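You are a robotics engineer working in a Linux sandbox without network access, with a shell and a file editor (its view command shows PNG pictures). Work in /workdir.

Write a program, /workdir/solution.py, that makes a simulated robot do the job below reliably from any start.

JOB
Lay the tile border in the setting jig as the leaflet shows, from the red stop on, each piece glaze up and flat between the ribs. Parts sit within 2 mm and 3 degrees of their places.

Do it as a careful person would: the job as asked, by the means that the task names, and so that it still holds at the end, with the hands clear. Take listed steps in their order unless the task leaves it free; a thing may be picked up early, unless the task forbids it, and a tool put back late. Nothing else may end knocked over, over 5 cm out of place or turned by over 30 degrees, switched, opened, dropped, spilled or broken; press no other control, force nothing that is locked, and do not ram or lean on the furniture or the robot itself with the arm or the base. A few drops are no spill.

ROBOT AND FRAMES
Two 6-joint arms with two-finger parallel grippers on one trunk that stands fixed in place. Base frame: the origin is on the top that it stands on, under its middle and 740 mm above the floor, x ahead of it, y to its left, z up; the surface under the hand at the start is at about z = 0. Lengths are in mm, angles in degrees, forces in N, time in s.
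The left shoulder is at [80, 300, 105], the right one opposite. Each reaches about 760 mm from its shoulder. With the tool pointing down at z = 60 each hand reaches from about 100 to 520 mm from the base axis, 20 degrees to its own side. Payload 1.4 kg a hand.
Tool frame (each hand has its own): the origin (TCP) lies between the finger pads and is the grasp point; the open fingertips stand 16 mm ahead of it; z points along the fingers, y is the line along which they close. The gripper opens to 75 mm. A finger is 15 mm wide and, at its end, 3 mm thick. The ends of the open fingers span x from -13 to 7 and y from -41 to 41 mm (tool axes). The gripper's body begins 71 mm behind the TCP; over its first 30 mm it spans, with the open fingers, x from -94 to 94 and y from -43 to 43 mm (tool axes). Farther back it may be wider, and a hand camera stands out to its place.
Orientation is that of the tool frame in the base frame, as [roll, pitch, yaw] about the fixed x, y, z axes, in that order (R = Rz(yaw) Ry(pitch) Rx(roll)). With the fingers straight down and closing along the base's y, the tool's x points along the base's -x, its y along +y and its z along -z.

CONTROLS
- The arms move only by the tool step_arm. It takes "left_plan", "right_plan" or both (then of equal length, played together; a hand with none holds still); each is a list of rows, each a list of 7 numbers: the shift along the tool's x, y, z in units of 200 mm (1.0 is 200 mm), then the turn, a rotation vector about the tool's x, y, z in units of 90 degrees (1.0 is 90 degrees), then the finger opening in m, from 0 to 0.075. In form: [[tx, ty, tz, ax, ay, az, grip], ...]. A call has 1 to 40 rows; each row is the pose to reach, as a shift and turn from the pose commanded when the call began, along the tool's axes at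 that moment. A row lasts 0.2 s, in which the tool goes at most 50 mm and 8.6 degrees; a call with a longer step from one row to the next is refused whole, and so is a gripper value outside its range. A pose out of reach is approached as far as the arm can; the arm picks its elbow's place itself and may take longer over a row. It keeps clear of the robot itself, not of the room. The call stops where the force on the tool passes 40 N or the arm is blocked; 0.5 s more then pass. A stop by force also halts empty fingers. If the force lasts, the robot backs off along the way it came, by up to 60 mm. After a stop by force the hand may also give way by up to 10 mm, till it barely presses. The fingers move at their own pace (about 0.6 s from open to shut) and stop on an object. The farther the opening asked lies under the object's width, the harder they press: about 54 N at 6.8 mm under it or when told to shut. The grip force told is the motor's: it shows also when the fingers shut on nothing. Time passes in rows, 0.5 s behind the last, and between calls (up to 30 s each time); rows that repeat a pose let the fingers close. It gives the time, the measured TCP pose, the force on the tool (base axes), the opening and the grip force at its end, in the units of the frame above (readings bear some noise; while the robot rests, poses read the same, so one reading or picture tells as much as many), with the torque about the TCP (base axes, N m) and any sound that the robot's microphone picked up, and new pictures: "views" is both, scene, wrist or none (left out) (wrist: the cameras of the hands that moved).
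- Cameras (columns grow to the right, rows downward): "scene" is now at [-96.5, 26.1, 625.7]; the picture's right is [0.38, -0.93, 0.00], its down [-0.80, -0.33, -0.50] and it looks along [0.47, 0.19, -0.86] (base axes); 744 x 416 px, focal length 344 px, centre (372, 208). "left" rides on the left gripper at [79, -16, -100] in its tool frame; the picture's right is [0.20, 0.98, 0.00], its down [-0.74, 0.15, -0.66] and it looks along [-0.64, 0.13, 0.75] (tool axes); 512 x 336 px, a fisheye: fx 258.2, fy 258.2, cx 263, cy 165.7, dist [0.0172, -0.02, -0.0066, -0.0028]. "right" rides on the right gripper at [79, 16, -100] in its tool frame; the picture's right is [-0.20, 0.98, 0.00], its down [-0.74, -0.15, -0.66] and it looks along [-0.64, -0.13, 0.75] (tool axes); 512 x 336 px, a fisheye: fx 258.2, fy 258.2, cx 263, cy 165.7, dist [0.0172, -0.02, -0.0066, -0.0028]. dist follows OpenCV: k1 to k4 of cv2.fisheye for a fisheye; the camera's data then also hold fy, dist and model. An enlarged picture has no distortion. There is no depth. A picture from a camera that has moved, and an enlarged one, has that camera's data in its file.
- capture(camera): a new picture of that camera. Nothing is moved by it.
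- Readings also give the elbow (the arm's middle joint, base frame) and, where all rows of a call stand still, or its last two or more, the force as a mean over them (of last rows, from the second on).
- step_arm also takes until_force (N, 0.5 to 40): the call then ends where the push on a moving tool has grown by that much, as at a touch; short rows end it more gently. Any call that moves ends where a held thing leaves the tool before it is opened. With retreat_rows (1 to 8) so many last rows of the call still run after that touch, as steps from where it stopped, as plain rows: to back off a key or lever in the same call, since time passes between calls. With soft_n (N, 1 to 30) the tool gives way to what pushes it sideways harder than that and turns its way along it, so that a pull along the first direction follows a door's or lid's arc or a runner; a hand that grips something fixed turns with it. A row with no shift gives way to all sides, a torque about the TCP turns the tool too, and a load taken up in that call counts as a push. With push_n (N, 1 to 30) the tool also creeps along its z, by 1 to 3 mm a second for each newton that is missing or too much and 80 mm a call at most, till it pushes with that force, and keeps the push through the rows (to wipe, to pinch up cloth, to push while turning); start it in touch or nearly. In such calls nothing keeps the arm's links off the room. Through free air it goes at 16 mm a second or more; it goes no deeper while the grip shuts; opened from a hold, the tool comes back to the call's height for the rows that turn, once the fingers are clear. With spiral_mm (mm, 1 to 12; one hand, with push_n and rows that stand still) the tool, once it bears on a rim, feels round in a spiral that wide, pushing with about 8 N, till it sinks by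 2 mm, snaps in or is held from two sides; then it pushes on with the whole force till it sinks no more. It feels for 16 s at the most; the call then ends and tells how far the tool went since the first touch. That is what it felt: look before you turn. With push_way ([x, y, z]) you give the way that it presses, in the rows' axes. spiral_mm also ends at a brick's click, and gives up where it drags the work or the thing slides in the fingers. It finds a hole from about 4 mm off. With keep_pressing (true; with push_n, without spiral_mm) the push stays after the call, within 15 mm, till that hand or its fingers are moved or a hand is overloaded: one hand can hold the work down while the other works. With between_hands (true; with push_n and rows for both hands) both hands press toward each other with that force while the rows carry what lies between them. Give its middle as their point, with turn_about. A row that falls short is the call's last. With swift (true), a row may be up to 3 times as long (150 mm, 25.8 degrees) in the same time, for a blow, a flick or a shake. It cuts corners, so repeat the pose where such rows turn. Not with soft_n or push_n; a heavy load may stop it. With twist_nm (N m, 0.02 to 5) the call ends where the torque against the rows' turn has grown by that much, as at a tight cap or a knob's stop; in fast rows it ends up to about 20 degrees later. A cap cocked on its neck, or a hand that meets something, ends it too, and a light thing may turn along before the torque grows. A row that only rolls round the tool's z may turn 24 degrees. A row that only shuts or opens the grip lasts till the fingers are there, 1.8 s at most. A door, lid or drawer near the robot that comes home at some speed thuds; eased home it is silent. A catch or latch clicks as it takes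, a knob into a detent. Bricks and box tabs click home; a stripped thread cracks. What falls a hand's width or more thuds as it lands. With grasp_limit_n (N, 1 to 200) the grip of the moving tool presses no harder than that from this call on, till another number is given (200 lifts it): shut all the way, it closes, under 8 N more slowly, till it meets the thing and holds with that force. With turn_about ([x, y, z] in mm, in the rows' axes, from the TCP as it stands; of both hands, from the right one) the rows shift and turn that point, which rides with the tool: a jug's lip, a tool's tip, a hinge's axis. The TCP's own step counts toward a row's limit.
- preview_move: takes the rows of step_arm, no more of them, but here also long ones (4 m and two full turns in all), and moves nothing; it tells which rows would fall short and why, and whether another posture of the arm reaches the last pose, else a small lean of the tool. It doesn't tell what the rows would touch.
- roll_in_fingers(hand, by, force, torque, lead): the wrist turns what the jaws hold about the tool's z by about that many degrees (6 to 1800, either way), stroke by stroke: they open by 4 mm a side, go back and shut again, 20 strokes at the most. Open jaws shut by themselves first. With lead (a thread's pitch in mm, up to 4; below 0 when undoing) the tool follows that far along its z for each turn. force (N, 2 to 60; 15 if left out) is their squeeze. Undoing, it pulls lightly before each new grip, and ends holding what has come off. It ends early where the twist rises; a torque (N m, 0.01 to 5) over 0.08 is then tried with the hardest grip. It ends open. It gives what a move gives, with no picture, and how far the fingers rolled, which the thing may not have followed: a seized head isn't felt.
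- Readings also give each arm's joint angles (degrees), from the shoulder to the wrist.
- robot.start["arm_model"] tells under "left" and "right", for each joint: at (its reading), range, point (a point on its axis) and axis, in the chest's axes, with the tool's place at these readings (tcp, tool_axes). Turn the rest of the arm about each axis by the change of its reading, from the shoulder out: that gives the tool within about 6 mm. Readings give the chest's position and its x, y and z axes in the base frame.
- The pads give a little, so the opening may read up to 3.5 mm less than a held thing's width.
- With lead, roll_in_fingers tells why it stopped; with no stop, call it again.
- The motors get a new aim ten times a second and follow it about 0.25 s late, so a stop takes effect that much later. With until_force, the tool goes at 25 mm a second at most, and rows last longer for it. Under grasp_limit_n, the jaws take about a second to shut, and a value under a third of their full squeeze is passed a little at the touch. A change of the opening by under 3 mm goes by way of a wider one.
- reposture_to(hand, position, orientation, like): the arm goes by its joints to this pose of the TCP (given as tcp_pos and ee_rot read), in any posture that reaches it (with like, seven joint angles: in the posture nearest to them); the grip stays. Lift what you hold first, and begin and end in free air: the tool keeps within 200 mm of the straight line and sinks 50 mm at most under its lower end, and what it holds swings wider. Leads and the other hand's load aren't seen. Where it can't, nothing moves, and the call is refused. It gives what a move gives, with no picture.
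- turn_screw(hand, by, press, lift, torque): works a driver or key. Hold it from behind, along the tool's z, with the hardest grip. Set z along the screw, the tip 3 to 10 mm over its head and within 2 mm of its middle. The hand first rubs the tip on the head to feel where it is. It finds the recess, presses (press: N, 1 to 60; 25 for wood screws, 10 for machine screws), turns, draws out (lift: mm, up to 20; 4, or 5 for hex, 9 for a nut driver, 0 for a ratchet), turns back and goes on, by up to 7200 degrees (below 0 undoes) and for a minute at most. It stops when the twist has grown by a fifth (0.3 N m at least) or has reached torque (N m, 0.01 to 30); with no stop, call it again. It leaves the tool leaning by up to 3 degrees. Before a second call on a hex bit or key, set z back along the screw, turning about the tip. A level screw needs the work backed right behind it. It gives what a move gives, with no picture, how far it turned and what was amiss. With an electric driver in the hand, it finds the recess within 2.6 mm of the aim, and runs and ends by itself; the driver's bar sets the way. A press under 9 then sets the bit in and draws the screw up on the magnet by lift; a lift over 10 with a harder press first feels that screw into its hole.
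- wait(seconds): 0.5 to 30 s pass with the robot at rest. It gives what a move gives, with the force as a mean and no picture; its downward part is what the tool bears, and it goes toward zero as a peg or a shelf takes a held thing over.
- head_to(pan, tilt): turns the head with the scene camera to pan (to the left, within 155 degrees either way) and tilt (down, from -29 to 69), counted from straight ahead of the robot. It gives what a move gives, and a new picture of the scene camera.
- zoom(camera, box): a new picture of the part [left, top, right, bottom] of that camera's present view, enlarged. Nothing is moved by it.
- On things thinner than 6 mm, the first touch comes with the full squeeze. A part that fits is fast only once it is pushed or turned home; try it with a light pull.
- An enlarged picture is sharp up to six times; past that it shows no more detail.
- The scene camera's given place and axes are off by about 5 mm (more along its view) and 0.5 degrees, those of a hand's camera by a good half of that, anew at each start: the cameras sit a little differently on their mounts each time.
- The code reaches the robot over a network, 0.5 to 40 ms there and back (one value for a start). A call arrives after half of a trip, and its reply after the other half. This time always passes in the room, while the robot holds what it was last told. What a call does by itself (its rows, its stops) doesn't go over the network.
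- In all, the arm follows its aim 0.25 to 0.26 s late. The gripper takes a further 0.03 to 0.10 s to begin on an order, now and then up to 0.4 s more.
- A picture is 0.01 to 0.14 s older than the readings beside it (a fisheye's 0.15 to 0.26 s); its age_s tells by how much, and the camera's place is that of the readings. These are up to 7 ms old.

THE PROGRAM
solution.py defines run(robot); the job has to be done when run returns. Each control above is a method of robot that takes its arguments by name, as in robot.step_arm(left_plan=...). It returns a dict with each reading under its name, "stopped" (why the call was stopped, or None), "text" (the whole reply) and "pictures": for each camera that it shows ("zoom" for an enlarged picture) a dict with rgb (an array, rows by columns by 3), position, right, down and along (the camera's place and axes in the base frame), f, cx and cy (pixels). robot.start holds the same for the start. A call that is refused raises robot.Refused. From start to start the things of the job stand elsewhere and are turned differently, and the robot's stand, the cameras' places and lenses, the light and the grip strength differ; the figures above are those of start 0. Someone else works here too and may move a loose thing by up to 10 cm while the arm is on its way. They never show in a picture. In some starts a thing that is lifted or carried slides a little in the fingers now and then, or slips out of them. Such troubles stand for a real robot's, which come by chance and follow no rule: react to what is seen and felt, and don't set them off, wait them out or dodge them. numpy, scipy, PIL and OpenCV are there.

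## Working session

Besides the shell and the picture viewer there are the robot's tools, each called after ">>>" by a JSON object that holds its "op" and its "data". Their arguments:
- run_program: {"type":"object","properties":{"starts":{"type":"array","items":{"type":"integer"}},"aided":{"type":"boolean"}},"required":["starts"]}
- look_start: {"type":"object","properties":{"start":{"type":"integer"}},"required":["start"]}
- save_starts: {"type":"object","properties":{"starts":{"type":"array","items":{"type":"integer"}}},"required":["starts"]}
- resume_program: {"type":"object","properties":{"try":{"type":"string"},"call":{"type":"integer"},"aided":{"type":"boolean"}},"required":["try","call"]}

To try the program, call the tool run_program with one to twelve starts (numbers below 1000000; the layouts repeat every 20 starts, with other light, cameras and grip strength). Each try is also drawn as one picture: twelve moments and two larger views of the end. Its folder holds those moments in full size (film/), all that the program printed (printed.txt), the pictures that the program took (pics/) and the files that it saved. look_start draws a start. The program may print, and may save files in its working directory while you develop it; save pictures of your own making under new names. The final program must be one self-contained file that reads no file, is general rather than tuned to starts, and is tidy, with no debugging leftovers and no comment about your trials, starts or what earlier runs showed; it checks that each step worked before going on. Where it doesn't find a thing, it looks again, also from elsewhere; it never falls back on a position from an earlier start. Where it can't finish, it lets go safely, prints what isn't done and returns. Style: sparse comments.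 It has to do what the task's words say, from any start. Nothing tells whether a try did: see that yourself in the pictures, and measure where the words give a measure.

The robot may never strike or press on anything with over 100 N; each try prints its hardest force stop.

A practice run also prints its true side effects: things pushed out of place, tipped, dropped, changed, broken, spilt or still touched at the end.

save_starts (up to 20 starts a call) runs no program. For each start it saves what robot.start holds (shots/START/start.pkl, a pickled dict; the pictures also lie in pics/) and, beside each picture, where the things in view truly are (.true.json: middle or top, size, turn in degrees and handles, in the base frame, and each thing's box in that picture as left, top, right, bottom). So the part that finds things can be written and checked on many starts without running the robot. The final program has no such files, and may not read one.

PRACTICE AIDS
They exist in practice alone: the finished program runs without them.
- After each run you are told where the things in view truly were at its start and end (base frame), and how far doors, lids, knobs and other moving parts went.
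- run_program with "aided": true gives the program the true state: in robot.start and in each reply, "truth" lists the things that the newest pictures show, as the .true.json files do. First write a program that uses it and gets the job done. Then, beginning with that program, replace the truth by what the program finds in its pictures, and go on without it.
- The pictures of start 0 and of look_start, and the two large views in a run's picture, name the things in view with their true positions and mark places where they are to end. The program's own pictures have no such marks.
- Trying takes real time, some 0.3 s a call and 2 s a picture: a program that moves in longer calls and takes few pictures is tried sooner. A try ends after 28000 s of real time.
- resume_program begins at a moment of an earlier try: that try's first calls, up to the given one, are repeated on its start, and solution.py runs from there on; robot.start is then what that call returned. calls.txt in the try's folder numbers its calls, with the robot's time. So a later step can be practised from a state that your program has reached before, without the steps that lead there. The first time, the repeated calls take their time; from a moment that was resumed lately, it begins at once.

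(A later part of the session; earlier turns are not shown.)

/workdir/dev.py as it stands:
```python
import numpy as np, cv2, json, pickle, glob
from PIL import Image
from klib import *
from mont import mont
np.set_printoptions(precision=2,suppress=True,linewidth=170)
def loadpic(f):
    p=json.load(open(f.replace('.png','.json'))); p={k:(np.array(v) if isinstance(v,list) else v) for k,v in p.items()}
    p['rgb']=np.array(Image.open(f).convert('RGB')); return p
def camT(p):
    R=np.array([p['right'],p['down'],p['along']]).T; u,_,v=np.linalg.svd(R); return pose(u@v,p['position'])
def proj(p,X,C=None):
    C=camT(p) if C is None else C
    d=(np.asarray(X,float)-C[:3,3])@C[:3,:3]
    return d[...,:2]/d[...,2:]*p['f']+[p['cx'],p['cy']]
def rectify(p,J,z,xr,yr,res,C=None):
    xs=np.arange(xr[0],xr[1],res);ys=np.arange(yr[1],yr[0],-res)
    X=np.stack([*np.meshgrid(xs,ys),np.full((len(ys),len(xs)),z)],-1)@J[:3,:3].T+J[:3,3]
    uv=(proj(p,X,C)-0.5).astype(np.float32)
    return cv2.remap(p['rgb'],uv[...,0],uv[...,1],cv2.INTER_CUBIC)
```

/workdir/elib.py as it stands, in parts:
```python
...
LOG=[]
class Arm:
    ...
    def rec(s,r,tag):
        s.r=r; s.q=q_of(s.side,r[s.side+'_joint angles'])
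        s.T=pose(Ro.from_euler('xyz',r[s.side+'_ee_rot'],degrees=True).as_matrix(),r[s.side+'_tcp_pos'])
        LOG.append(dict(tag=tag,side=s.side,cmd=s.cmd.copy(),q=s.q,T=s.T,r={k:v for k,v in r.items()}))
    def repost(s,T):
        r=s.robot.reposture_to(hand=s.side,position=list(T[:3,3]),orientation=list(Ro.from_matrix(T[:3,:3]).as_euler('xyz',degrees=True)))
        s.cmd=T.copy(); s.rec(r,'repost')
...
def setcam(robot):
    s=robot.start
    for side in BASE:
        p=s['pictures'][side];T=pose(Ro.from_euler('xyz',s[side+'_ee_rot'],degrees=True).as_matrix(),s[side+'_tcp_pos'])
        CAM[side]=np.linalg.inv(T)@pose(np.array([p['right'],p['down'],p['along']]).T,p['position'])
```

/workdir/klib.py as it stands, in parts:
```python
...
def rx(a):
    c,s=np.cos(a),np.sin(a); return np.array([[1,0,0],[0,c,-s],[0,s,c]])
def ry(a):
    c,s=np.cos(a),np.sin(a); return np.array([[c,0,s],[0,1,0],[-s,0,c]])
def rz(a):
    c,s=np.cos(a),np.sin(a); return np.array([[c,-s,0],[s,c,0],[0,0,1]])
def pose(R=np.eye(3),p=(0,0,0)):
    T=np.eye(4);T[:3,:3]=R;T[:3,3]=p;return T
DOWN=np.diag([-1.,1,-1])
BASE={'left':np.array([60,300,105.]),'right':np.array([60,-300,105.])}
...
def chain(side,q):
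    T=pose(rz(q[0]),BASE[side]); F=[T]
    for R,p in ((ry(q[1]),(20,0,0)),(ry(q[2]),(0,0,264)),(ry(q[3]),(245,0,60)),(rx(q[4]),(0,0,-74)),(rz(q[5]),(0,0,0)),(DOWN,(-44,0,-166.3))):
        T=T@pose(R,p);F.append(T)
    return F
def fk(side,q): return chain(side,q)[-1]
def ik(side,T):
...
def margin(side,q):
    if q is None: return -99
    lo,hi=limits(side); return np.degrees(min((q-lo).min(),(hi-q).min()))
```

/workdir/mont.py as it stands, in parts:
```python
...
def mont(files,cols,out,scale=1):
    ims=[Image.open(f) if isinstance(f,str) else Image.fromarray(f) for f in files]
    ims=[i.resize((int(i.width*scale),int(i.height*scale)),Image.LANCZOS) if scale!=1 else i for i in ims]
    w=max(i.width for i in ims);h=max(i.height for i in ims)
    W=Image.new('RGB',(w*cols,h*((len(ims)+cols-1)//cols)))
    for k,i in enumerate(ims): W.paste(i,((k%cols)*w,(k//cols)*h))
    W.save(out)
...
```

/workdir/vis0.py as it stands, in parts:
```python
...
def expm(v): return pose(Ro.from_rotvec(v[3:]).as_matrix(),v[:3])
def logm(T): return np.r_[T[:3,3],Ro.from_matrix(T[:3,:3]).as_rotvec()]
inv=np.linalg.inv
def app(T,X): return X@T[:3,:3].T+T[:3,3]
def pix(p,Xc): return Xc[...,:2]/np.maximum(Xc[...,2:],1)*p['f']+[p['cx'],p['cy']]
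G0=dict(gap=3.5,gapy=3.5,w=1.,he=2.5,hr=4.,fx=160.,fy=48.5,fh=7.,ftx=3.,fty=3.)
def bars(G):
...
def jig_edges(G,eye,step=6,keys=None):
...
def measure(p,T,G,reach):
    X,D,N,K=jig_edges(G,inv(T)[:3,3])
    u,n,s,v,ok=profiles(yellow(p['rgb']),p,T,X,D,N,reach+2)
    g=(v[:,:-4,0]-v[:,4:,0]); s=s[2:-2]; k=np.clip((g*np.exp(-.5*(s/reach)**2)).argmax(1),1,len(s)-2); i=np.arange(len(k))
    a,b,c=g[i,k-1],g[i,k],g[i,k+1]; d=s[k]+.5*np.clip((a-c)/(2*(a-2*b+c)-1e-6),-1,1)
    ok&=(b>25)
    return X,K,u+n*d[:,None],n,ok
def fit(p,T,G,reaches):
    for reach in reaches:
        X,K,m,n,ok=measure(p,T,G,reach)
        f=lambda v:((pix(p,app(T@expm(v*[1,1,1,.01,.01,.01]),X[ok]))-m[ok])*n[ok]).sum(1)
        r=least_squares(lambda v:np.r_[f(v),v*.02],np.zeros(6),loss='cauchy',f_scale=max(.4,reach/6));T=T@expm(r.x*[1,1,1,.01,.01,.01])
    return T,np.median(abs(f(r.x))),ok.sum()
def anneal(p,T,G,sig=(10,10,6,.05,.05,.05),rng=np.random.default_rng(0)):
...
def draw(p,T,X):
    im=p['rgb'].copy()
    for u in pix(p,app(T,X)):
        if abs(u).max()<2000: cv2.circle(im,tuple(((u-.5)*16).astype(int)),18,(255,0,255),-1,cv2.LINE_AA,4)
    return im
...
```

View /workdir/v/a.png

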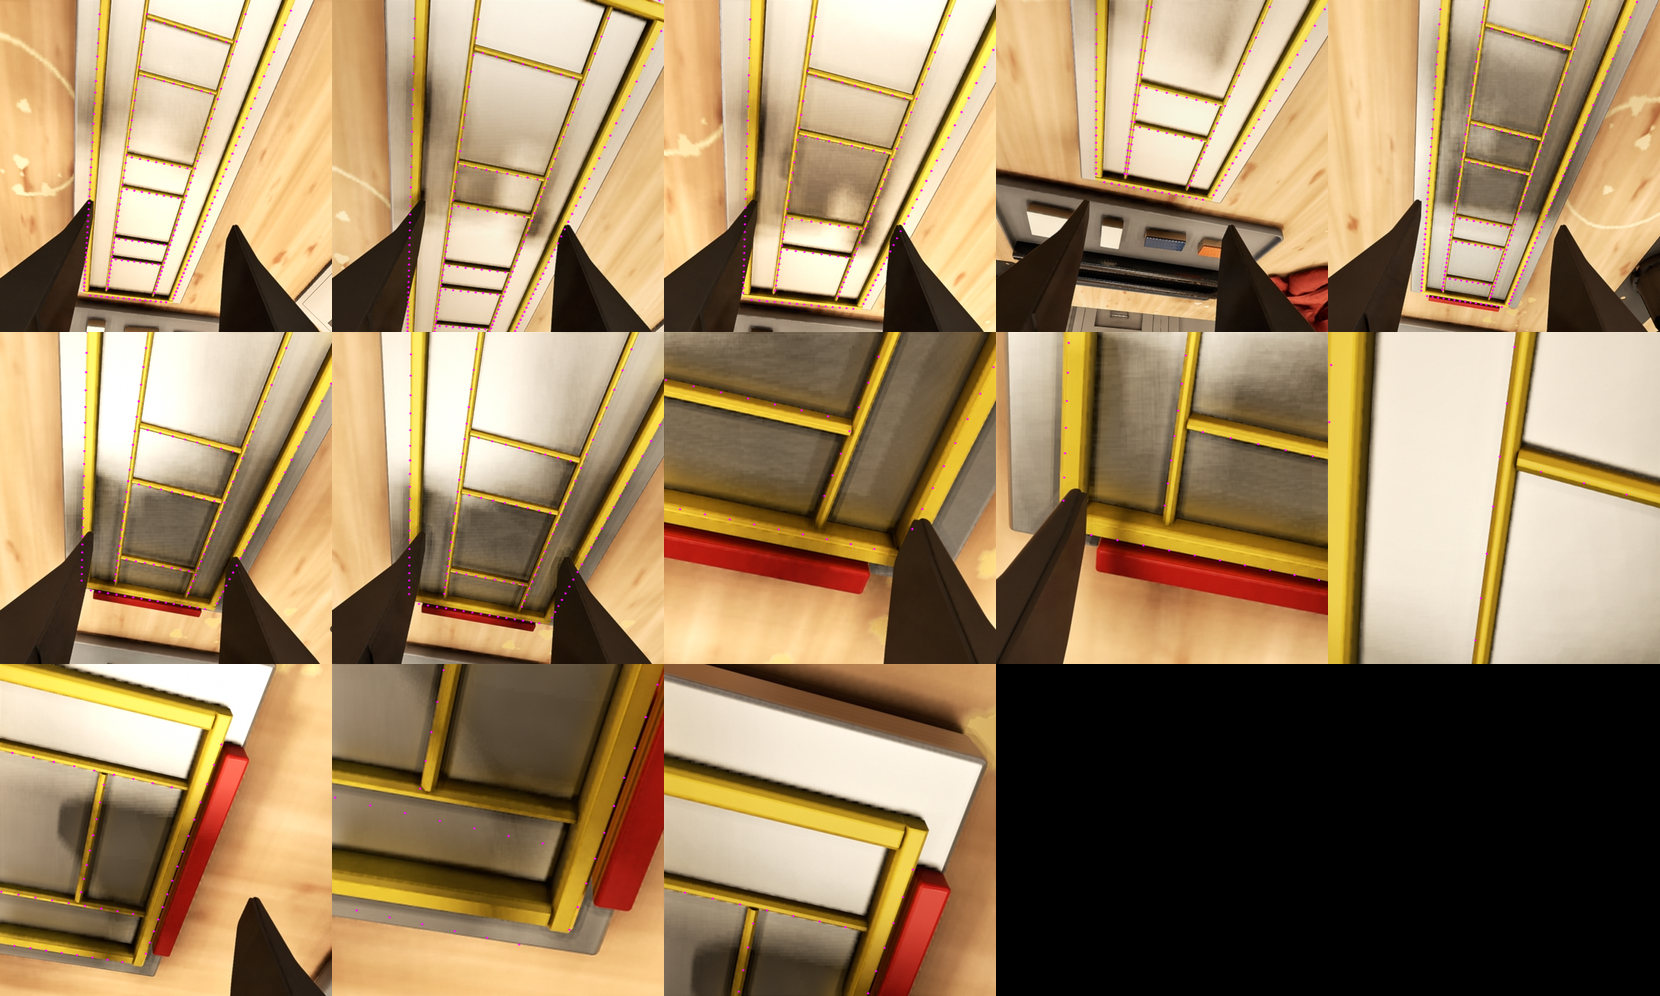

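```bash
cd /workdir; cat >> elib.py <<'E'
def swing(a,T,tag='',hold=1):
    q0=ik(a.side,a.cmd);q1=ik(a.side,T)
    n=int(max(np.degrees(abs(q1-q0)).sum()/7,np.linalg.norm(T[:3,3]-a.cmd[:3,3])/25))+1
    P=[fk(a.side,q0+(q1-q0)*k/n) for k in range(1,n+1)]+[T]*hold
    while P:
        c,P=P[:20],P[20:]; rows=[]
        for t in c:
            D=np.linalg.inv(a.cmd)@t; rows.append([float(x) for x in (*D[:3,3]/200,*Ro.from_matrix(D[:3,:3]).as_rotvec(degrees=True)/90,a.grip/1000)])
        r=a.robot.step_arm(**{a.side+'_plan':rows}); a.cmd=c[-1].copy(); a.rec(r,tag)
        if r['stopped']: print(r['text'])
def shot(a,tag,box=(135,0,391,200)):
    z=a.robot.zoom(camera=a.side,box=list(box)); a.rec(dict(a.r,pictures=z['pictures']),tag)
E
cat > exp4.py <<'E'
def run(robot):
    setcam(robot); rng=np.random.default_rng(int(robot.start['pictures']['scene']['f']*10))
    tr=robot.start['truth']
    jig=[t for t in tr if 'jig' in t['name']][0]
    J=pose(rz(np.radians(jig['yaw'])),[*jig['centre'][:2],0])
    LOG.append(dict(tag='start',r=robot.start))
    A={}
    for side in BASE:
        a=A[side]=Arm(robot,side); a.repost(pose(DOWN,robot.start[side+'_tcp_pos'])); shot(a,'fingers',(160,90,360,230))
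        a.park=pose(rz(np.radians(75 if side=='left' else -75))@DOWN,BASE[side]+[70,260 if side=='left' else -260,25]); swing(a,a.park)
    for side in BASE:
        a=A[side];V=[]
        for k in range(300):
            T=J@pose(rz(rng.uniform(-np.pi,np.pi))@ry(-np.radians(rng.uniform(-8,15)))@rx(np.radians(rng.uniform(-5,5)))@DOWN,(rng.uniform(-130,130),rng.uniform(-20,20),rng.uniform(75,110)))
            T[:3,3]-=T[:3,0]*15
            if margin(side,ik(side,T))>4 and T[0,3]<420: V.append((T,'jig'))
        V=V[:(12 if len(V)>100 else 4)]
        for t in tr:
            if t['name'].endswith('tile') or 'liner' in t['name']:
                for k in range(4):
                    T=pose(rz(np.radians(t['yaw']+180*k))@ry(-np.radians(12*(k//2)))@DOWN,[*t['centre'][:2],rng.uniform(60,85)])
                    if margin(side,ik(side,T))>4: V.append((T,'piece'));break
        V.sort(key=lambda v:(v[1],ik(side,v[0])[5]))
        for T,tag in V: swing(a,T); shot(a,tag)
        swing(a,a.park)
    pickle.dump(LOG,open('exp.pkl','wb'))
E
cat klib.py elib.py exp4.py > solution.py
```

```text
(no output)
```

>>> {"op": "run_program", "data": {"starts": [0,1,10,13,6], "aided": true}}

```text
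start 0: the program ran to its end; ended at 176 s after 88 calls; force stops 0; side effects: none; picture: runs/007_start0/film.png
truly, at the start (base frame, mm): setting jig middle [270.0, 210.0, 16.0], turned -90.0 degrees; blue narrow tile middle [176.0, 543.0, 10.0], turned 31.0 degrees; white square tile middle [271.0, 617.0, 10.0], turned -117.0 degrees; orange narrow tile middle [371.0, -56.0, 10.0], turned -89.0 degrees; green square tile middle [179.0, 635.0, 10.0], turned 26.0 degrees; orange narrow tile middle [366.0, 526.0, 10.0], turned -92.0 degrees; white square tile middle [171.0, -54.0, 10.0], turned -94.0 degrees; blue narrow tile middle [301.0, -54.0, 10.0], turned -87.0 degrees; green square tile middle [271.0, 531.0, 10.0], turned -91.0 degrees; black pencil liner middle [269.0, -131.0, 15.0], turned -1.0 degrees; black pencil liner middle [268.0, -185.0, 15.0], turned -1.0 degrees; tile border leaflet middle [590.0, 255.0, 133.0], turned -91.0 degrees; red t-shirt middle [570.0, -181.0, 34.0]; grey trim tray middle [270.0, -119.0, 7.0], turned -91.0 degrees; white narrow tile middle [237.0, -58.0, 10.0], turned -1.0 degrees; grey tile tray middle [271.0, 581.0, 7.0], turned -90.0 degrees
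truly, at the end (base frame, mm): setting jig middle [270.0, 210.0, 16.0], turned -90.0 degrees; white square tile middle [271.0, 617.0, 10.0], turned -117.0 degrees; orange narrow tile middle [371.0, -56.0, 10.0], turned -89.0 degrees; green square tile middle [179.0, 635.0, 10.0], turned 26.0 degrees; orange narrow tile middle [366.0, 526.0, 10.0], turned -92.0 degrees; white square tile middle [171.0, -54.0, 10.0], turned -94.0 degrees; blue narrow tile middle [301.0, -54.0, 10.0], turned -87.0 degrees; green square tile middle [271.0, 531.0, 10.0], turned -91.0 degrees; black pencil liner middle [269.0, -131.0, 15.0], turned -1.0 degrees; black pencil liner middle [268.0, -185.0, 15.0], turned -1.0 degrees; grey tile tray middle [271.0, 581.0, 7.0], turned -90.0 degrees; grey square tile middle [366.0, 626.0, 10.0], turned -93.0 degrees; yellow t-shirt middle [560.0, 601.0, 34.0]

start 1: the program ran to its end; ended at 158 s after 83 calls; force stops 0; side effects: none; picture: runs/007_start1/film.png
truly, at the start (base frame, mm): setting jig middle [363.0, 100.0, 16.0], turned -2.0 degrees; blue narrow tile middle [275.0, 430.0, 10.0], turned -84.0 degrees; white square tile middle [365.0, 535.0, 10.0], turned -91.0 degrees; orange narrow tile middle [470.0, -67.0, 10.0], turned -81.0 degrees; green square tile middle [270.0, 530.0, 10.0], turned -82.0 degrees; orange narrow tile middle [467.0, 456.0, 10.0], turned -62.0 degrees; white square tile middle [271.0, -74.0, 10.0], turned 48.0 degrees; blue narrow tile middle [400.0, -76.0, 10.0], turned -79.0 degrees; green square tile middle [369.0, 440.0, 10.0], turned -88.0 degrees; black pencil liner middle [380.0, -156.0, 15.0], turned 7.0 degrees; black pencil liner middle [387.0, -210.0, 15.0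], turned 7.0 degrees; grey trim tray middle [379.0, -144.0, 7.0], turned -83.0 degrees; white narrow tile middle [338.0, -89.0, 10.0], turned 7.0 degrees; grey tile tray middle [367.0, 490.0, 7.0], turned -87.0 degrees; red t-shirt middle [670.0, -231.0, 34.0]; grey square tile middle [460.0, 539.0, 10.0], turned -90.0 degrees
truly, at the end (base frame, mm): setting jig middle [363.0, 100.0, 16.0], turned -2.0 degrees; blue narrow tile middle [275.0, 430.0, 10.0], turned -84.0 degrees; white square tile middle [365.0, 535.0, 10.0], turned -91.0 degrees; orange narrow tile middle [470.0, -67.0, 10.0], turned -81.0 degrees; green square tile middle [270.0, 530.0, 10.0], turned -82.0 degrees; orange narrow tile middle [467.0, 456.0, 10.0], turned -62.0 degrees; white square tile middle [271.0, -74.0, 10.0], turned 48.0 degrees; blue narrow tile middle [400.0, -76.0, 10.0], turned -79.0 degrees; green square tile middle [369.0, 440.0, 10.0], turned -88.0 degrees; black pencil liner middle [380.0, -156.0, 15.0], turned 7.0 degrees; black pencil liner middle [387.0, -210.0, 15.0], turned 7.0 degrees; grey tile tray middle [367.0, 490.0, 7.0], turned -87.0 degrees; grey square tile middle [460.0, 539.0, 10.0], turned -90.0 degrees

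start 10: the program ran to its end; ended at 145 s after 78 calls; force stops 0; side effects: none; picture: runs/007_start10/film.png
truly, at the start (base frame, mm): setting jig middle [387.0, 175.0, 16.0], turned 70.0 degrees; blue narrow tile middle [251.0, 471.0, 10.0], turned -86.0 degrees; white square tile middle [349.0, 594.0, 10.0], turned 84.0 degrees; orange narrow tile middle [470.0, -83.0, 10.0], turned 164.0 degrees; green square tile middle [248.0, 571.0, 10.0], turned -84.0 degrees; orange narrow tile middle [441.0, 475.0, 10.0], turned -91.0 degrees; white square tile middle [268.0, -83.0, 10.0], turned -98.0 degrees; blue narrow tile middle [398.0, -92.0, 10.0], turned -91.0 degrees; green square tile middle [359.0, 452.0, 10.0], turned -31.0 degrees; black pencil liner middle [361.0, -166.0, 15.0], turned -5.0 degrees; black pencil liner middle [356.0, -220.0, 15.0], turned -5.0 degrees; grey trim tray middle [362.0, -154.0, 7.0], turned -95.0 degrees; grey tile tray middle [345.0, 528.0, 7.0], turned -89.0 degrees; white narrow tile middle [334.0, -91.0, 10.0], turned -5.0 degrees; red t-shirt middle [670.0, -231.0, 34.0]; grey square tile middle [438.0, 575.0, 10.0], turned -92.0 degrees
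truly, at the end (base frame, mm): setting jig middle [387.0, 175.0, 16.0], turned 70.0 degrees; blue narrow tile middle [251.0, 471.0, 10.0], turned -86.0 degrees; white square tile middle [312.0, 545.0, 10.0], turned 87.0 degrees; orange narrow tile middle [470.0, -83.0, 10.0], turned 164.0 degrees; green square tile middle [248.0, 571.0, 10.0], turned -84.0 degrees; orange narrow tile middle [441.0, 475.0, 10.0], turned -91.0 degrees; white square tile middle [268.0, -83.0, 10.0], turned -98.0 degrees; blue narrow tile middle [398.0, -92.0, 10.0], turned -91.0 degrees; green square tile middle [359.0, 452.0, 10.0], turned -31.0 degrees; black pencil liner middle [361.0, -166.0, 15.0], turned -5.0 degrees; black pencil liner middle [356.0, -220.0, 15.0], turned -5.0 degrees; grey tile tray middle [345.0, 528.0, 7.0], turned -89.0 degrees; grey square tile middle [438.0, 575.0, 10.0], turned -92.0 degrees

start 13: the program ran to its end; ended at 153 s after 83 calls; force stops 0; side effects: none; picture: runs/007_start13/film.png
truly, at the start (base frame, mm): setting jig middle [270.0, 210.0, 16.0], turned -90.0 degrees; blue narrow tile middle [183.0, 498.0, 10.0], turned -86.0 degrees; white square tile middle [276.0, 600.0, 10.0], turned -93.0 degrees; orange narrow tile middle [375.0, -50.0, 10.0], turned -88.0 degrees; green square tile middle [181.0, 598.0, 10.0], turned -84.0 degrees; orange narrow tile middle [373.0, 501.0, 10.0], turned -91.0 degrees; white square tile middle [175.0, -53.0, 10.0], turned -93.0 degrees; blue narrow tile middle [305.0, -50.0, 10.0], turned -86.0 degrees; green square tile middle [278.0, 505.0, 10.0], turned -90.0 degrees; black pencil liner middle [275.0, -127.0, 15.0], turned 0.0 degrees; black pencil liner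 middle [275.0, -181.0, 15.0], turned 0.0 degrees; tile border leaflet middle [572.0, 211.0, 133.0], turned -94.0 degrees; red t-shirt middle [570.0, -181.0, 34.0]; grey trim tray middle [275.0, -115.0, 7.0], turned -90.0 degrees; grey tile tray middle [277.0, 555.0, 7.0], turned -89.0 degrees; white narrow tile middle [241.0, -55.0, 10.0], turned 0.0 degrees
truly, at the end (base frame, mm): setting jig middle [360.0, 198.0, 16.0], turned -98.0 degrees; white square tile middle [276.0, 600.0, 10.0], turned -93.0 degrees; orange narrow tile middle [375.0, -50.0, 10.0], turned -88.0 degrees; orange narrow tile middle [373.0, 501.0, 10.0], turned -91.0 degrees; white square tile middle [175.0, -53.0, 10.0], turned -93.0 degrees; blue narrow tile middle [305.0, -50.0, 10.0], turned -86.0 degrees; green square tile middle [278.0, 505.0, 10.0], turned -90.0 degrees; black pencil liner middle [275.0, -127.0, 15.0], turned 0.0 degrees; black pencil liner middle [275.0, -181.0, 15.0], turned 0.0 degrees; grey tile tray middle [277.0, 555.0, 7.0], turned -89.0 degrees; grey square tile middle [371.0, 601.0, 10.0], turned -92.0 degrees; yellow t-shirt middle [560.0, 601.0, 34.0]

start 6: the program ran to its end; ended at 142 s after 76 calls; force stops 0; side effects: none; picture: runs/007_start6/film.png
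truly, at the start (base frame, mm): setting jig middle [370.0, -280.0, 16.0], turned 167.0 degrees; blue narrow tile middle [249.0, 36.0, 10.0], turned -90.0 degrees; white square tile middle [333.0, 156.0, 10.0], turned 49.0 degrees; orange narrow tile middle [449.0, -476.0, 10.0], turned 20.0 degrees; green square tile middle [254.0, 136.0, 10.0], turned -88.0 degrees; orange narrow tile middle [424.0, 23.0, 10.0], turned 33.0 degrees; white square tile middle [260.0, -493.0, 10.0], turned -88.0 degrees; blue narrow tile middle [389.0, -477.0, 10.0], turned -81.0 degrees; green square tile middle [334.0, 31.0, 10.0], turned 0.0 degrees; black pencil liner middle [367.0, -557.0, 15.0], turned 5.0 degrees; black pencil liner middle [372.0, -611.0, 15.0], turned 5.0 degrees; grey square tile middle [443.0, 127.0, 10.0], turned -96.0 degrees; white narrow tile middle [326.0, -489.0, 10.0], turned 5.0 degrees; grey trim tray middle [366.0, -545.0, 7.0], turned -85.0 degrees; grey tile tray middle [346.0, 86.0, 7.0], turned -93.0 degrees; yellow t-shirt middle [660.0, 151.0, 34.0]
truly, at the end (base frame, mm): setting jig middle [370.0, -280.0, 16.0], turned 167.0 degrees; blue narrow tile middle [249.0, 36.0, 10.0], turned -90.0 degrees; white square tile middle [333.0, 156.0, 10.0], turned 49.0 degrees; orange narrow tile middle [449.0, -476.0, 10.0], turned 20.0 degrees; green square tile middle [254.0, 136.0, 10.0], turned -88.0 degrees; orange narrow tile middle [465.0, 61.0, 10.0], turned 44.0 degrees; white square tile middle [260.0, -493.0, 10.0], turned -88.0 degrees; blue narrow tile middle [389.0, -477.0, 10.0], turned -81.0 degrees; green square tile middle [334.0, 31.0, 10.0], turned 0.0 degrees; black pencil liner middle [367.0, -557.0, 15.0], turned 5.0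 degrees; black pencil liner middle [372.0, -611.0, 15.0], turned 5.0 degrees; white narrow tile middle [326.0, -489.0, 10.0], turned 5.0 degrees; grey trim tray middle [366.0, -545.0, 7.0], turned -85.0 degrees
```

```bash
cd /workdir; cat > ba.py <<'E'
from vis0 import *
import os
if not os.path.exists('jigfits2.pkl'):
  out=[]
  for s in (0,1,10,13,6):
    L=pickle.load(open(f'runs/007_start{s}/exp.pkl','rb'))
    for l in L:
        if l['tag']!='jig' or 'pictures' not in l['r'] or 'zoom' not in l['r']['pictures']: continue
        p=l['r']['pictures']['zoom']
        jig=[t for t in (l['r'].get('truth') or [])+L[0]['r']['truth'] if 'jig' in t['name']][0]
        J=pose(rz(np.radians(jig['yaw'])),[*jig['centre'][:2],20])
        try:
            T=anneal(p,inv(camT(p))@J,G0);T,e,n=fit(p,T,G0,[6,4,3,3])
        except Exception as ex: print('x');continue
        Tt=J@inv(T)@inv(camT(p))@l['T']
        print(s,l['side'][0],round(e,2),n,Tt[:3,3]-l['T'][:3,3],np.degrees(Ro.from_matrix(Tt[:3,:3]@l['T'][:3,:3].T).as_rotvec()),np.degrees(l['q']).round())
        out.append(dict(s=s,side=l['side'],p=p,T=T,J=J,q=l['q'],tool=l['T'],e=e,n=n))
  pickle.dump(out,open('jigfits2.pkl','wb'))
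E
time python3 ba.py 2>/dev/null | awk 'NR<=16 || NR%4==0'
```

```text
0 l 0.24 155 [4.76 3.15 3.92] [-0.39 -0.98  1.34] [ -44.  -12.   28.  -20.  -10. -101.]
0 l 0.16 155 [2.29 1.38 5.94] [-0.77 -0.48  1.24] [-54.  -4.  28. -27.   8. -82.]
0 l 0.17 146 [2.09 4.17 3.21] [-0.01 -0.75  1.1 ] [-40.  -4.  23. -25. -13. -74.]
0 l 0.28 207 [-2.58  5.46  2.48] [-0.01 -2.91  0.98] [-22. -11.  34. -26.  -9. -60.]
0 l 0.27 182 [-4.26  4.87  3.71] [ 0.23 -3.44  1.01] [-20.  -1.  24. -22.  -4. -52.]
0 l 0.2 169 [-7.43  3.    3.  ] [-0.07 -2.87  1.31] [-27. -11.  27. -28.   1. -17.]
0 l 0.22 148 [-7.96 -2.05  3.18] [ 0.15 -3.01  0.98] [-21.   2.  18. -25.   5.  17.]
0 l 0.43 161 [-5.54 -2.05  2.83] [-0.36 -2.55  1.  ] [-34.  14.   4. -13.   2.  28.]
0 l 0.32 168 [-3.79 -2.35  2.74] [ 1.3  -2.46  0.96] [  1.   1.  21. -17.   0.  32.]
0 l 0.27 172 [-6.77 -2.72  3.4 ] [ 0.16 -2.86  1.31] [-18.  -7.  27. -31.   4.  38.]
0 l 0.22 184 [ 0.93 -5.89  4.08] [ 0.37 -1.33  1.01] [-10. -14.  36. -27.   8.  96.]
0 l 0.12 207 [ 2.96 -3.05  5.46] [ 0.66 -0.54  0.99] [ -6. -21.  39. -22.  -5. 109.]
0 r 0.27 115 [ 7.85 -8.94 -7.66] [-3.84 -1.17  0.87] [ 59.  51. -52.  -6.  -8. -74.]
0 r 0.32 120 [ 7.78 -7.56 -9.53] [-3.99 -0.69  1.15] [ 53.  50. -44.  -7.   9. -63.]
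0 r 0.16 114 [12.36 -5.34 -7.18] [-3.17 -2.19  0.61] [ 65.  42. -35. -19.  -7. -13.]
0 r 0.34 149 [ 7.96  0.14 -6.84] [-3.22 -1.04  1.16] [ 63.  48. -45.  -9.  11.  59.]
1 l 0.17 132 [-1.08 -1.19  1.2 ] [-0.98 -1.86 -2.64] [-32.  36. -29. -11. -15. -62.]
1 l 0.28 154 [-2.52 -2.86  0.62] [-1.66 -1.02 -3.06] [-32.  39. -30.  -9.  -1. -18.]
1 l 0.29 169 [-2.51 -6.34  0.47] [-0.02 -1.16 -2.78] [-31.  23.  -4. -15.  -3.  55.]
1 r 0.15 103 [0.03 0.43 4.44] [ 0.77 -1.07  0.02] [ 70.  40. -33. -11.   5.  74.]
10 l 0.3 163 [-7.05  3.67  4.28] [ 0.6  -0.88  2.08] [-22.  26.  -9. -17.   7. -55.]
10 l 0.26 153 [-6.2  -2.8   0.39] [-0.25 -1.35  2.15] [-37.  22.  -6. -27.   6.  41.]
10 l 0.18 181 [ 6.69 -4.03  1.31] [1.16 0.15 2.23] [-29.  15.   3. -16.  -1. 108.]
13 l 0.22 68 [-9.2   3.23 -7.66] [-5.28  2.18  4.44] [ -53.   -5.   27.  -27.    2. -112.]
13 l 0.23 129 [-1.55 -2.17 -6.58] [-2.97 -1.88  4.97] [-11.   4.  21. -24.   5. -19.]
13 l 0.24 175 [-3.51 -0.98 -4.21] [-3.66 -0.52  4.55] [-33.   4.  13. -16.   6.  74.]
13 r 0.14 161 [  4.72 -19.79  -3.35] [-3.58  0.49  0.44] [ 64.  50. -50. -13.  -0.  -2.]
6 r 0.25 162 [-0.94  2.45  0.89] [-0.07  1.24  1.38] [  -8.   10.   12.  -24.   -2. -105.]
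6 r 0.3 167 [-3.37  1.93  0.28] [-0.63  1.37  1.64] [ -4.  12.   4. -28.  -8. -46.]
6 r 0.31 248 [-2.13 -2.26  1.07] [-1.1   1.58  1.34] [  3.   8.  12. -30.  -3. -22.]
real	1m18.891s
user	1m9.180s
sys	0m1.405s
```

```bash
cd /workdir; cat > ba2.py <<'E'
from vis0 import *
import vis0
O=[o for o in pickle.load(open('jigfits2.pkl','rb')) if o['n']>100 and o['e']<.5]
G=dict(G0); names=['gap','gapy','w','he','hr','fx','fy','fh','ftx','fty']
for it in range(5):
    H=np.zeros((len(names),)*2);b=np.zeros(len(names));res={}
    for o in O:
        p=o['p'];o['T'],e,n=fit(p,o['T'],G,[4,3]);T=o['T']
        X,K,m,n,ok=measure(p,T,G,3); K=np.array(K)
        def pts(G):
            B=bars(G);Y=X.copy()
            for i,(b_,sg,k) in enumerate(K):
                ax=B[b_][0];Y[i,1-ax],Y[i,2]=B[b_][3][k]
            return Y
        f=lambda T,Y:((pix(p,app(T,Y[ok]))-m[ok])*n[ok]).sum(1)
        r=f(T,X);Jp=np.stack([(f(T@expm(np.eye(6)[k]*1e-4),X)-r)/1e-4 for k in range(6)],1)
        Jg=np.stack([(f(T,pts({**G,k:G[k]+.01}))-r)/.01 for k in names],1)
        w=1/np.sqrt(1+(r/.4)**2);Jp*=w[:,None];Jg*=w[:,None]
        P=np.eye(len(r))-Jp@np.linalg.pinv(Jp);H+=Jg.T@P@Jg;b+=Jg.T@P@(r*w)
        for k,x in zip(K[ok],r): res.setdefault((int(k[0]),int(k[2])),[]).append(x)
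    pr=np.array([.1,.1,.1,.1,1e4,.1,.1,.1,.1,.1])
    d=-np.linalg.solve(H+np.diag(pr),b)
    for k,x in zip(names,d):G[k]+=x
    print({k:round(float(v),2) for k,v in G.items()},np.median(abs(np.concatenate(list(res.values())))))
print({k:(len(v),round(float(np.median(v)),2),round(float(np.median(abs(np.array(v)))),2)) for k,v in sorted(res.items())})
pickle.dump((O,G),open('jigfits3.pkl','wb'))
mont([draw(o['p'],o['T'],jig_edges(G,inv(o['T'])[:3,3])[0]) for o in [O[i] for i in (5,7,20,35,48,52)]],3,'v/a.png')
print([O[i]['s'] for i in (5,7,20,35,48,52)])
E
time python3 ba2.py
```

```text
{'gap': 3.41, 'gapy': 3.41, 'w': 0.9, 'he': 2.83, 'hr': 4.0, 'fx': 159.39, 'fy': 48.55, 'fh': 5.82, 'ftx': 3.0, 'fty': 4.08} 0.22066919488602144
{'gap': 3.39, 'gapy': 3.4, 'w': 0.87, 'he': 3.04, 'hr': 4.0, 'fx': 159.21, 'fy': 48.55, 'fh': 5.78, 'ftx': 3.0, 'fty': 4.13} 0.119070149854451
{'gap': 3.38, 'gapy': 3.37, 'w': 0.86, 'he': 3.16, 'hr': 4.0, 'fx': 159.08, 'fy': 48.54, 'fh': 5.82, 'ftx': 3.0, 'fty': 4.25} 0.09726764989042905
{'gap': 3.37, 'gapy': 3.36, 'w': 0.86, 'he': 3.22, 'hr': 4.0, 'fx': 159.02, 'fy': 48.53, 'fh': 5.86, 'ftx': 3.0, 'fty': 4.27} 0.09304757406243047
{'gap': 3.36, 'gapy': 3.35, 'w': 0.86, 'he': 3.27, 'hr': 4.0, 'fx': 159.0, 'fy': 48.53, 'fh': 5.9, 'ftx': 3.0, 'fty': 4.28} 0.09230454629331422
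{(0, 1): (147, 0.06, 0.12), (0, 2): (44, 0.12, 0.13), (0, 3): (87, 0.05, 0.1), (1, 1): (184, 0.03, 0.09), (1, 2): (43, 0.03, 0.07), (1, 3): (168, 0.02, 0.07), (2, 1): (197, 0.02, 0.09), (2, 2): (39, -0.03, 0.07), (2, 3): (205, 0.01, 0.08), (3, 1): (180, 0.0, 0.09), (3, 2): (84, -0.09, 0.1), (3, 3): (248, -0.03, 0.09), (4, 1): (167, 0.0, 0.07), (4, 2): (85, -0.03, 0.07), (4, 3): (216, 0.01, 0.07), (5, 1): (118, 0.03, 0.12), (5, 2): (58, 0.13, 0.15), (5, 3): (183, 0.03, 0.07), (6, 1): (64, 0.05, 0.08), (6, 2): (63, 0.1, 0.14), (6, 3): (150, -0.06, 0.11), (7, 1): (1352, -0.03, 0.08), (7, 2): (56, 0.02, 0.05), (7, 3): (999, -0.03, 0.09), (8, 1): (669, -0.01, 0.12), (8, 2): (141, 0.05, 0.07), (8, 3): (1569, -0.03, 0.09), (9, 1): (273, -0.16, 0.33), (10, 1): (1607, 0.02, 0.09), (10, 2): (230, 0.01, 0.06), (11, 1): (278, -0.01, 0.1), (12, 1): (1688, 0.03, 0.1)}
[0, 0, 1, 10, 13, 13]
real	0m51.590s
user	0m35.912s
sys	0m6.350s
```

View /workdir/v/a.png

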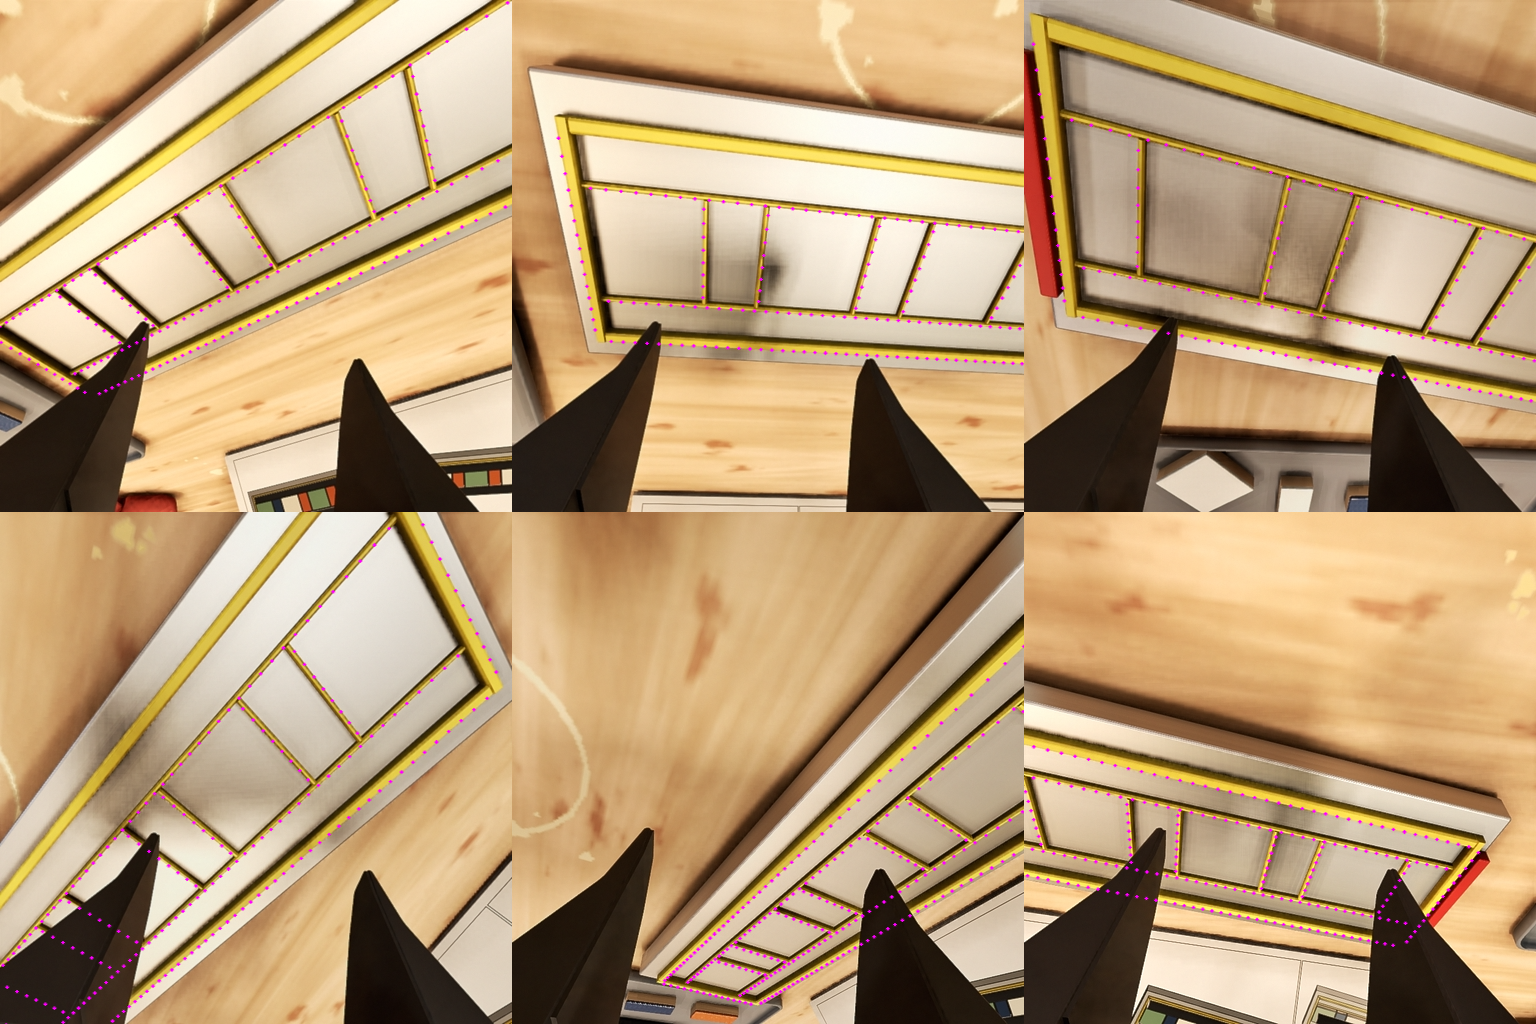

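```bash
cd /workdir; cat > kfit.py <<'E'
from vis0 import *
O,G=pickle.load(open('jigfits3.pkl','rb'))
G.update(gap=3.4,gapy=3.4,w=.9,he=3.2,fx=159.1,fy=48.6,fh=5.9,ftx=4.3,fty=4.3)
for o in O: o['T']=fit(o['p'],o['T'],G,[3,3])[0]
pickle.dump((O,G),open('jigfits4.pkl','wb'))
E
python3 kfit.py; cat > kfit2.py <<'E'
from vis0 import *
O,G=pickle.load(open('jigfits4.pkl','rb'))
def torques(side,q):
    F=chain(side,q); ax=[2,1,1,1,0,2]
    masses=[(1,1.4,(0,0,130)),(2,1.0,(125,0,50)),(3,.45,(0,0,-50)),(5,.9,(-10,0,-60))]
    t=np.zeros(6)
    for k,m,c in masses:
        c=app(F[k],np.array(c,float))
        for j in range(k+1): t[j]+=np.cross(c-F[j][:3,3],[0,0,-9.81*m])@F[j][:3,ax[j]]/1000
    return t
def model(o,v):
    q=o['qq']
    dq=np.radians(v[:6]+np.r_[0,v[12:16],0]*o['tau']+v[22:28]*(q-[0,0,0,-.3,0,0]))
    return fk(o['side'],q+dq)@o['cam']@expm(v[6:12]*[1,1,1,*np.radians([1,1,1])])
for key in sorted({(o['s'],o['side']) for o in O}):
    S=[o for o in O if (o['s'],o['side'])==key]; S=[o for o in S if np.allclose(o['J'],S[0]['J'])]
    if len(S)<6: continue
    for o in S:
        o['cam']=inv(o['tool'])@camT(o['p']); o['qq']=ik(o['side'],o['tool']); o['tau']=torques(o['side'],o['qq'])
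    for name,sig in (('A',np.r_[[3]*6,[3]*3,[2]*3,[.2,.2,1,1],.4,.4,3,.01,.01,.4,[1e-3]*6]),):
        def res(v):
            r=[]
            for o in S:
                D=inv(model(o,v)@o['T'])@o['J']@expm(v[16:22]*[1,1,1,*np.radians([1,1,1])])
                c=app(inv(o['T']),np.array([0,0,150.])); r.append(np.r_[app(D,c)-c,np.degrees(logm(D)[3:])])
            return np.array(r)
        r=least_squares(lambda v:np.r_[(res(v)/[.5,.5,.5,.15,.15,.15]).ravel(),v/sig],np.zeros(28),loss='soft_l1');v=r.x
        print(key,len(S),'dq',v[:6],'cam',v[6:12],'sag',v[12:16],'J',v[16:22],'\n   rms',np.sqrt((res(v)**2).mean(0)))
        if key==(0,'left'): print(np.c_[res(v),[np.degrees(o['qq']).round() for o in S],[o['tau'][1:5] for o in S]])
E
python3 kfit2.py
```

```text
(0, 'left') 12 dq [-0.52 -1.42  1.09 -2.09  1.03  1.05] cam [-0.14 -0.33 -6.01  0.26  0.36 -0.21] sag [0.1  0.03 0.87 0.72] J [ 0.15  3.52 -1.18 -0.   -0.   -0.11] 
   rms [0.46 0.32 0.47 0.23 0.23 0.11]
[[   0.08    0.27   -0.36   -0.05    0.38    0.19  -44.    -12.     28.    -20.    -10.   -101.      3.17    4.74    0.09    0.01]
 [   0.47   -0.21   -0.23   -0.08    0.44    0.12  -54.     -4.     28.    -27.      8.    -82.      4.08    4.69    0.08   -0.16]
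 [   0.61   -0.19   -0.68    0.09    0.41   -0.07  -40.     -4.     23.    -25.    -13.    -74.      4.19    4.75    0.11    0.03]
 [   0.06   -0.39   -0.05    0.48   -0.03   -0.08  -22.    -11.     34.    -26.     -9.    -60.      3.18    4.64    0.03    0.01]
 [  -0.38   -0.31    0.26    0.12   -0.14    0.02  -20.     -1.     24.    -22.     -5.    -52.      4.4     4.54   -0.08   -0.03]
 [  -0.49    0.06   -0.02    0.05    0.03    0.1   -27.    -11.     27.    -28.      1.    -17.      3.33    4.85    0.2    -0.03]
 [   0.56   -0.82   -0.04    0.03   -0.05   -0.18  -21.      2.     18.    -25.      5.     17.      4.97    4.67    0.03   -0.02]
 [  -0.39   -0.1    -0.56    0.49    0.14    0.13  -34.     14.      4.    -13.      2.     28.      6.3     4.46   -0.19    0.03]
 [  -0.62    0.04    0.34    0.28   -0.24   -0.05    1.      1.     21.    -17.      0.     33.      4.63    4.44   -0.19    0.05]
 [  -0.28    0.34    0.21    0.05   -0.04    0.02  -18.     -7.     27.    -31.      4.     38.      3.87    4.83    0.19    0.02]
 [   0.71    0.11    0.27   -0.15   -0.16   -0.07  -10.    -14.     36.    -27.      8.     97.      2.88    4.72    0.1     0.02]
 [  -0.34    0.12    1.18   -0.16   -0.06   -0.06   -6.    -21.     39.    -22.     -5.    109.      1.95    4.77    0.12    0.13]]
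(1, 'left') 12 dq [-0.88 -1.29  0.56 -1.07  0.3  -1.59] cam [ 0.14 -0.03 -1.94  0.56 -0.49  0.46] sag [0.06 0.   0.97 1.93] J [ 0.32 -0.1   1.62 -0.    0.   -0.36] 
   rms [0.37 0.52 0.38 0.19 0.07 0.19]
(6, 'right') 12 dq [-0.49  1.03 -0.49  0.64  0.52  1.61] cam [-0.76  0.13 -2.32  0.19 -0.25 -0.48] sag [-0.09  0.03  0.88  0.05] J [ 2.08  0.11 -0.18 -0.    0.   -0.07] 
   rms [0.44 0.83 0.35 0.18 0.2  0.12]
(10, 'left') 12 dq [-0.22 -0.37  0.41 -0.62  0.97  2.69] cam [-1.43 -0.75 -5.67  0.31 -0.43  0.26] sag [-0.04  0.11  0.89  0.55] J [ 0.02  0.25  1.51  0.    0.   -0.08] 
   rms [0.86 0.41 0.86 0.2  0.3  0.15]
(13, 'left') 7 dq [ 1.32 -3.1   1.95 -1.96 -2.88  3.18] cam [-0.07  1.    0.69 -0.03  0.63 -0.88] sag [ 0.34  0.    1.17 -0.01] J [ 0.14  0.5   3.03 -0.   -0.    1.02] 
   rms [0.37 0.66 0.46 0.1  0.1  0.14]
```

```bash
cd /workdir; python3 -c "
from vis0 import *
ims=[]
for s in (10,13):
    L=[l for l in pickle.load(open(f'runs/007_start{s}/exp.pkl','rb')) if l['tag']=='piece' and 'zoom' in l['r'].get('pictures',{})]
    ims+=[l['r']['pictures']['zoom']['rgb'] for l in L[:6]+L[-6:]]
mont(ims,6,'v/a.png',.55)"
```

```text
(no output)
```

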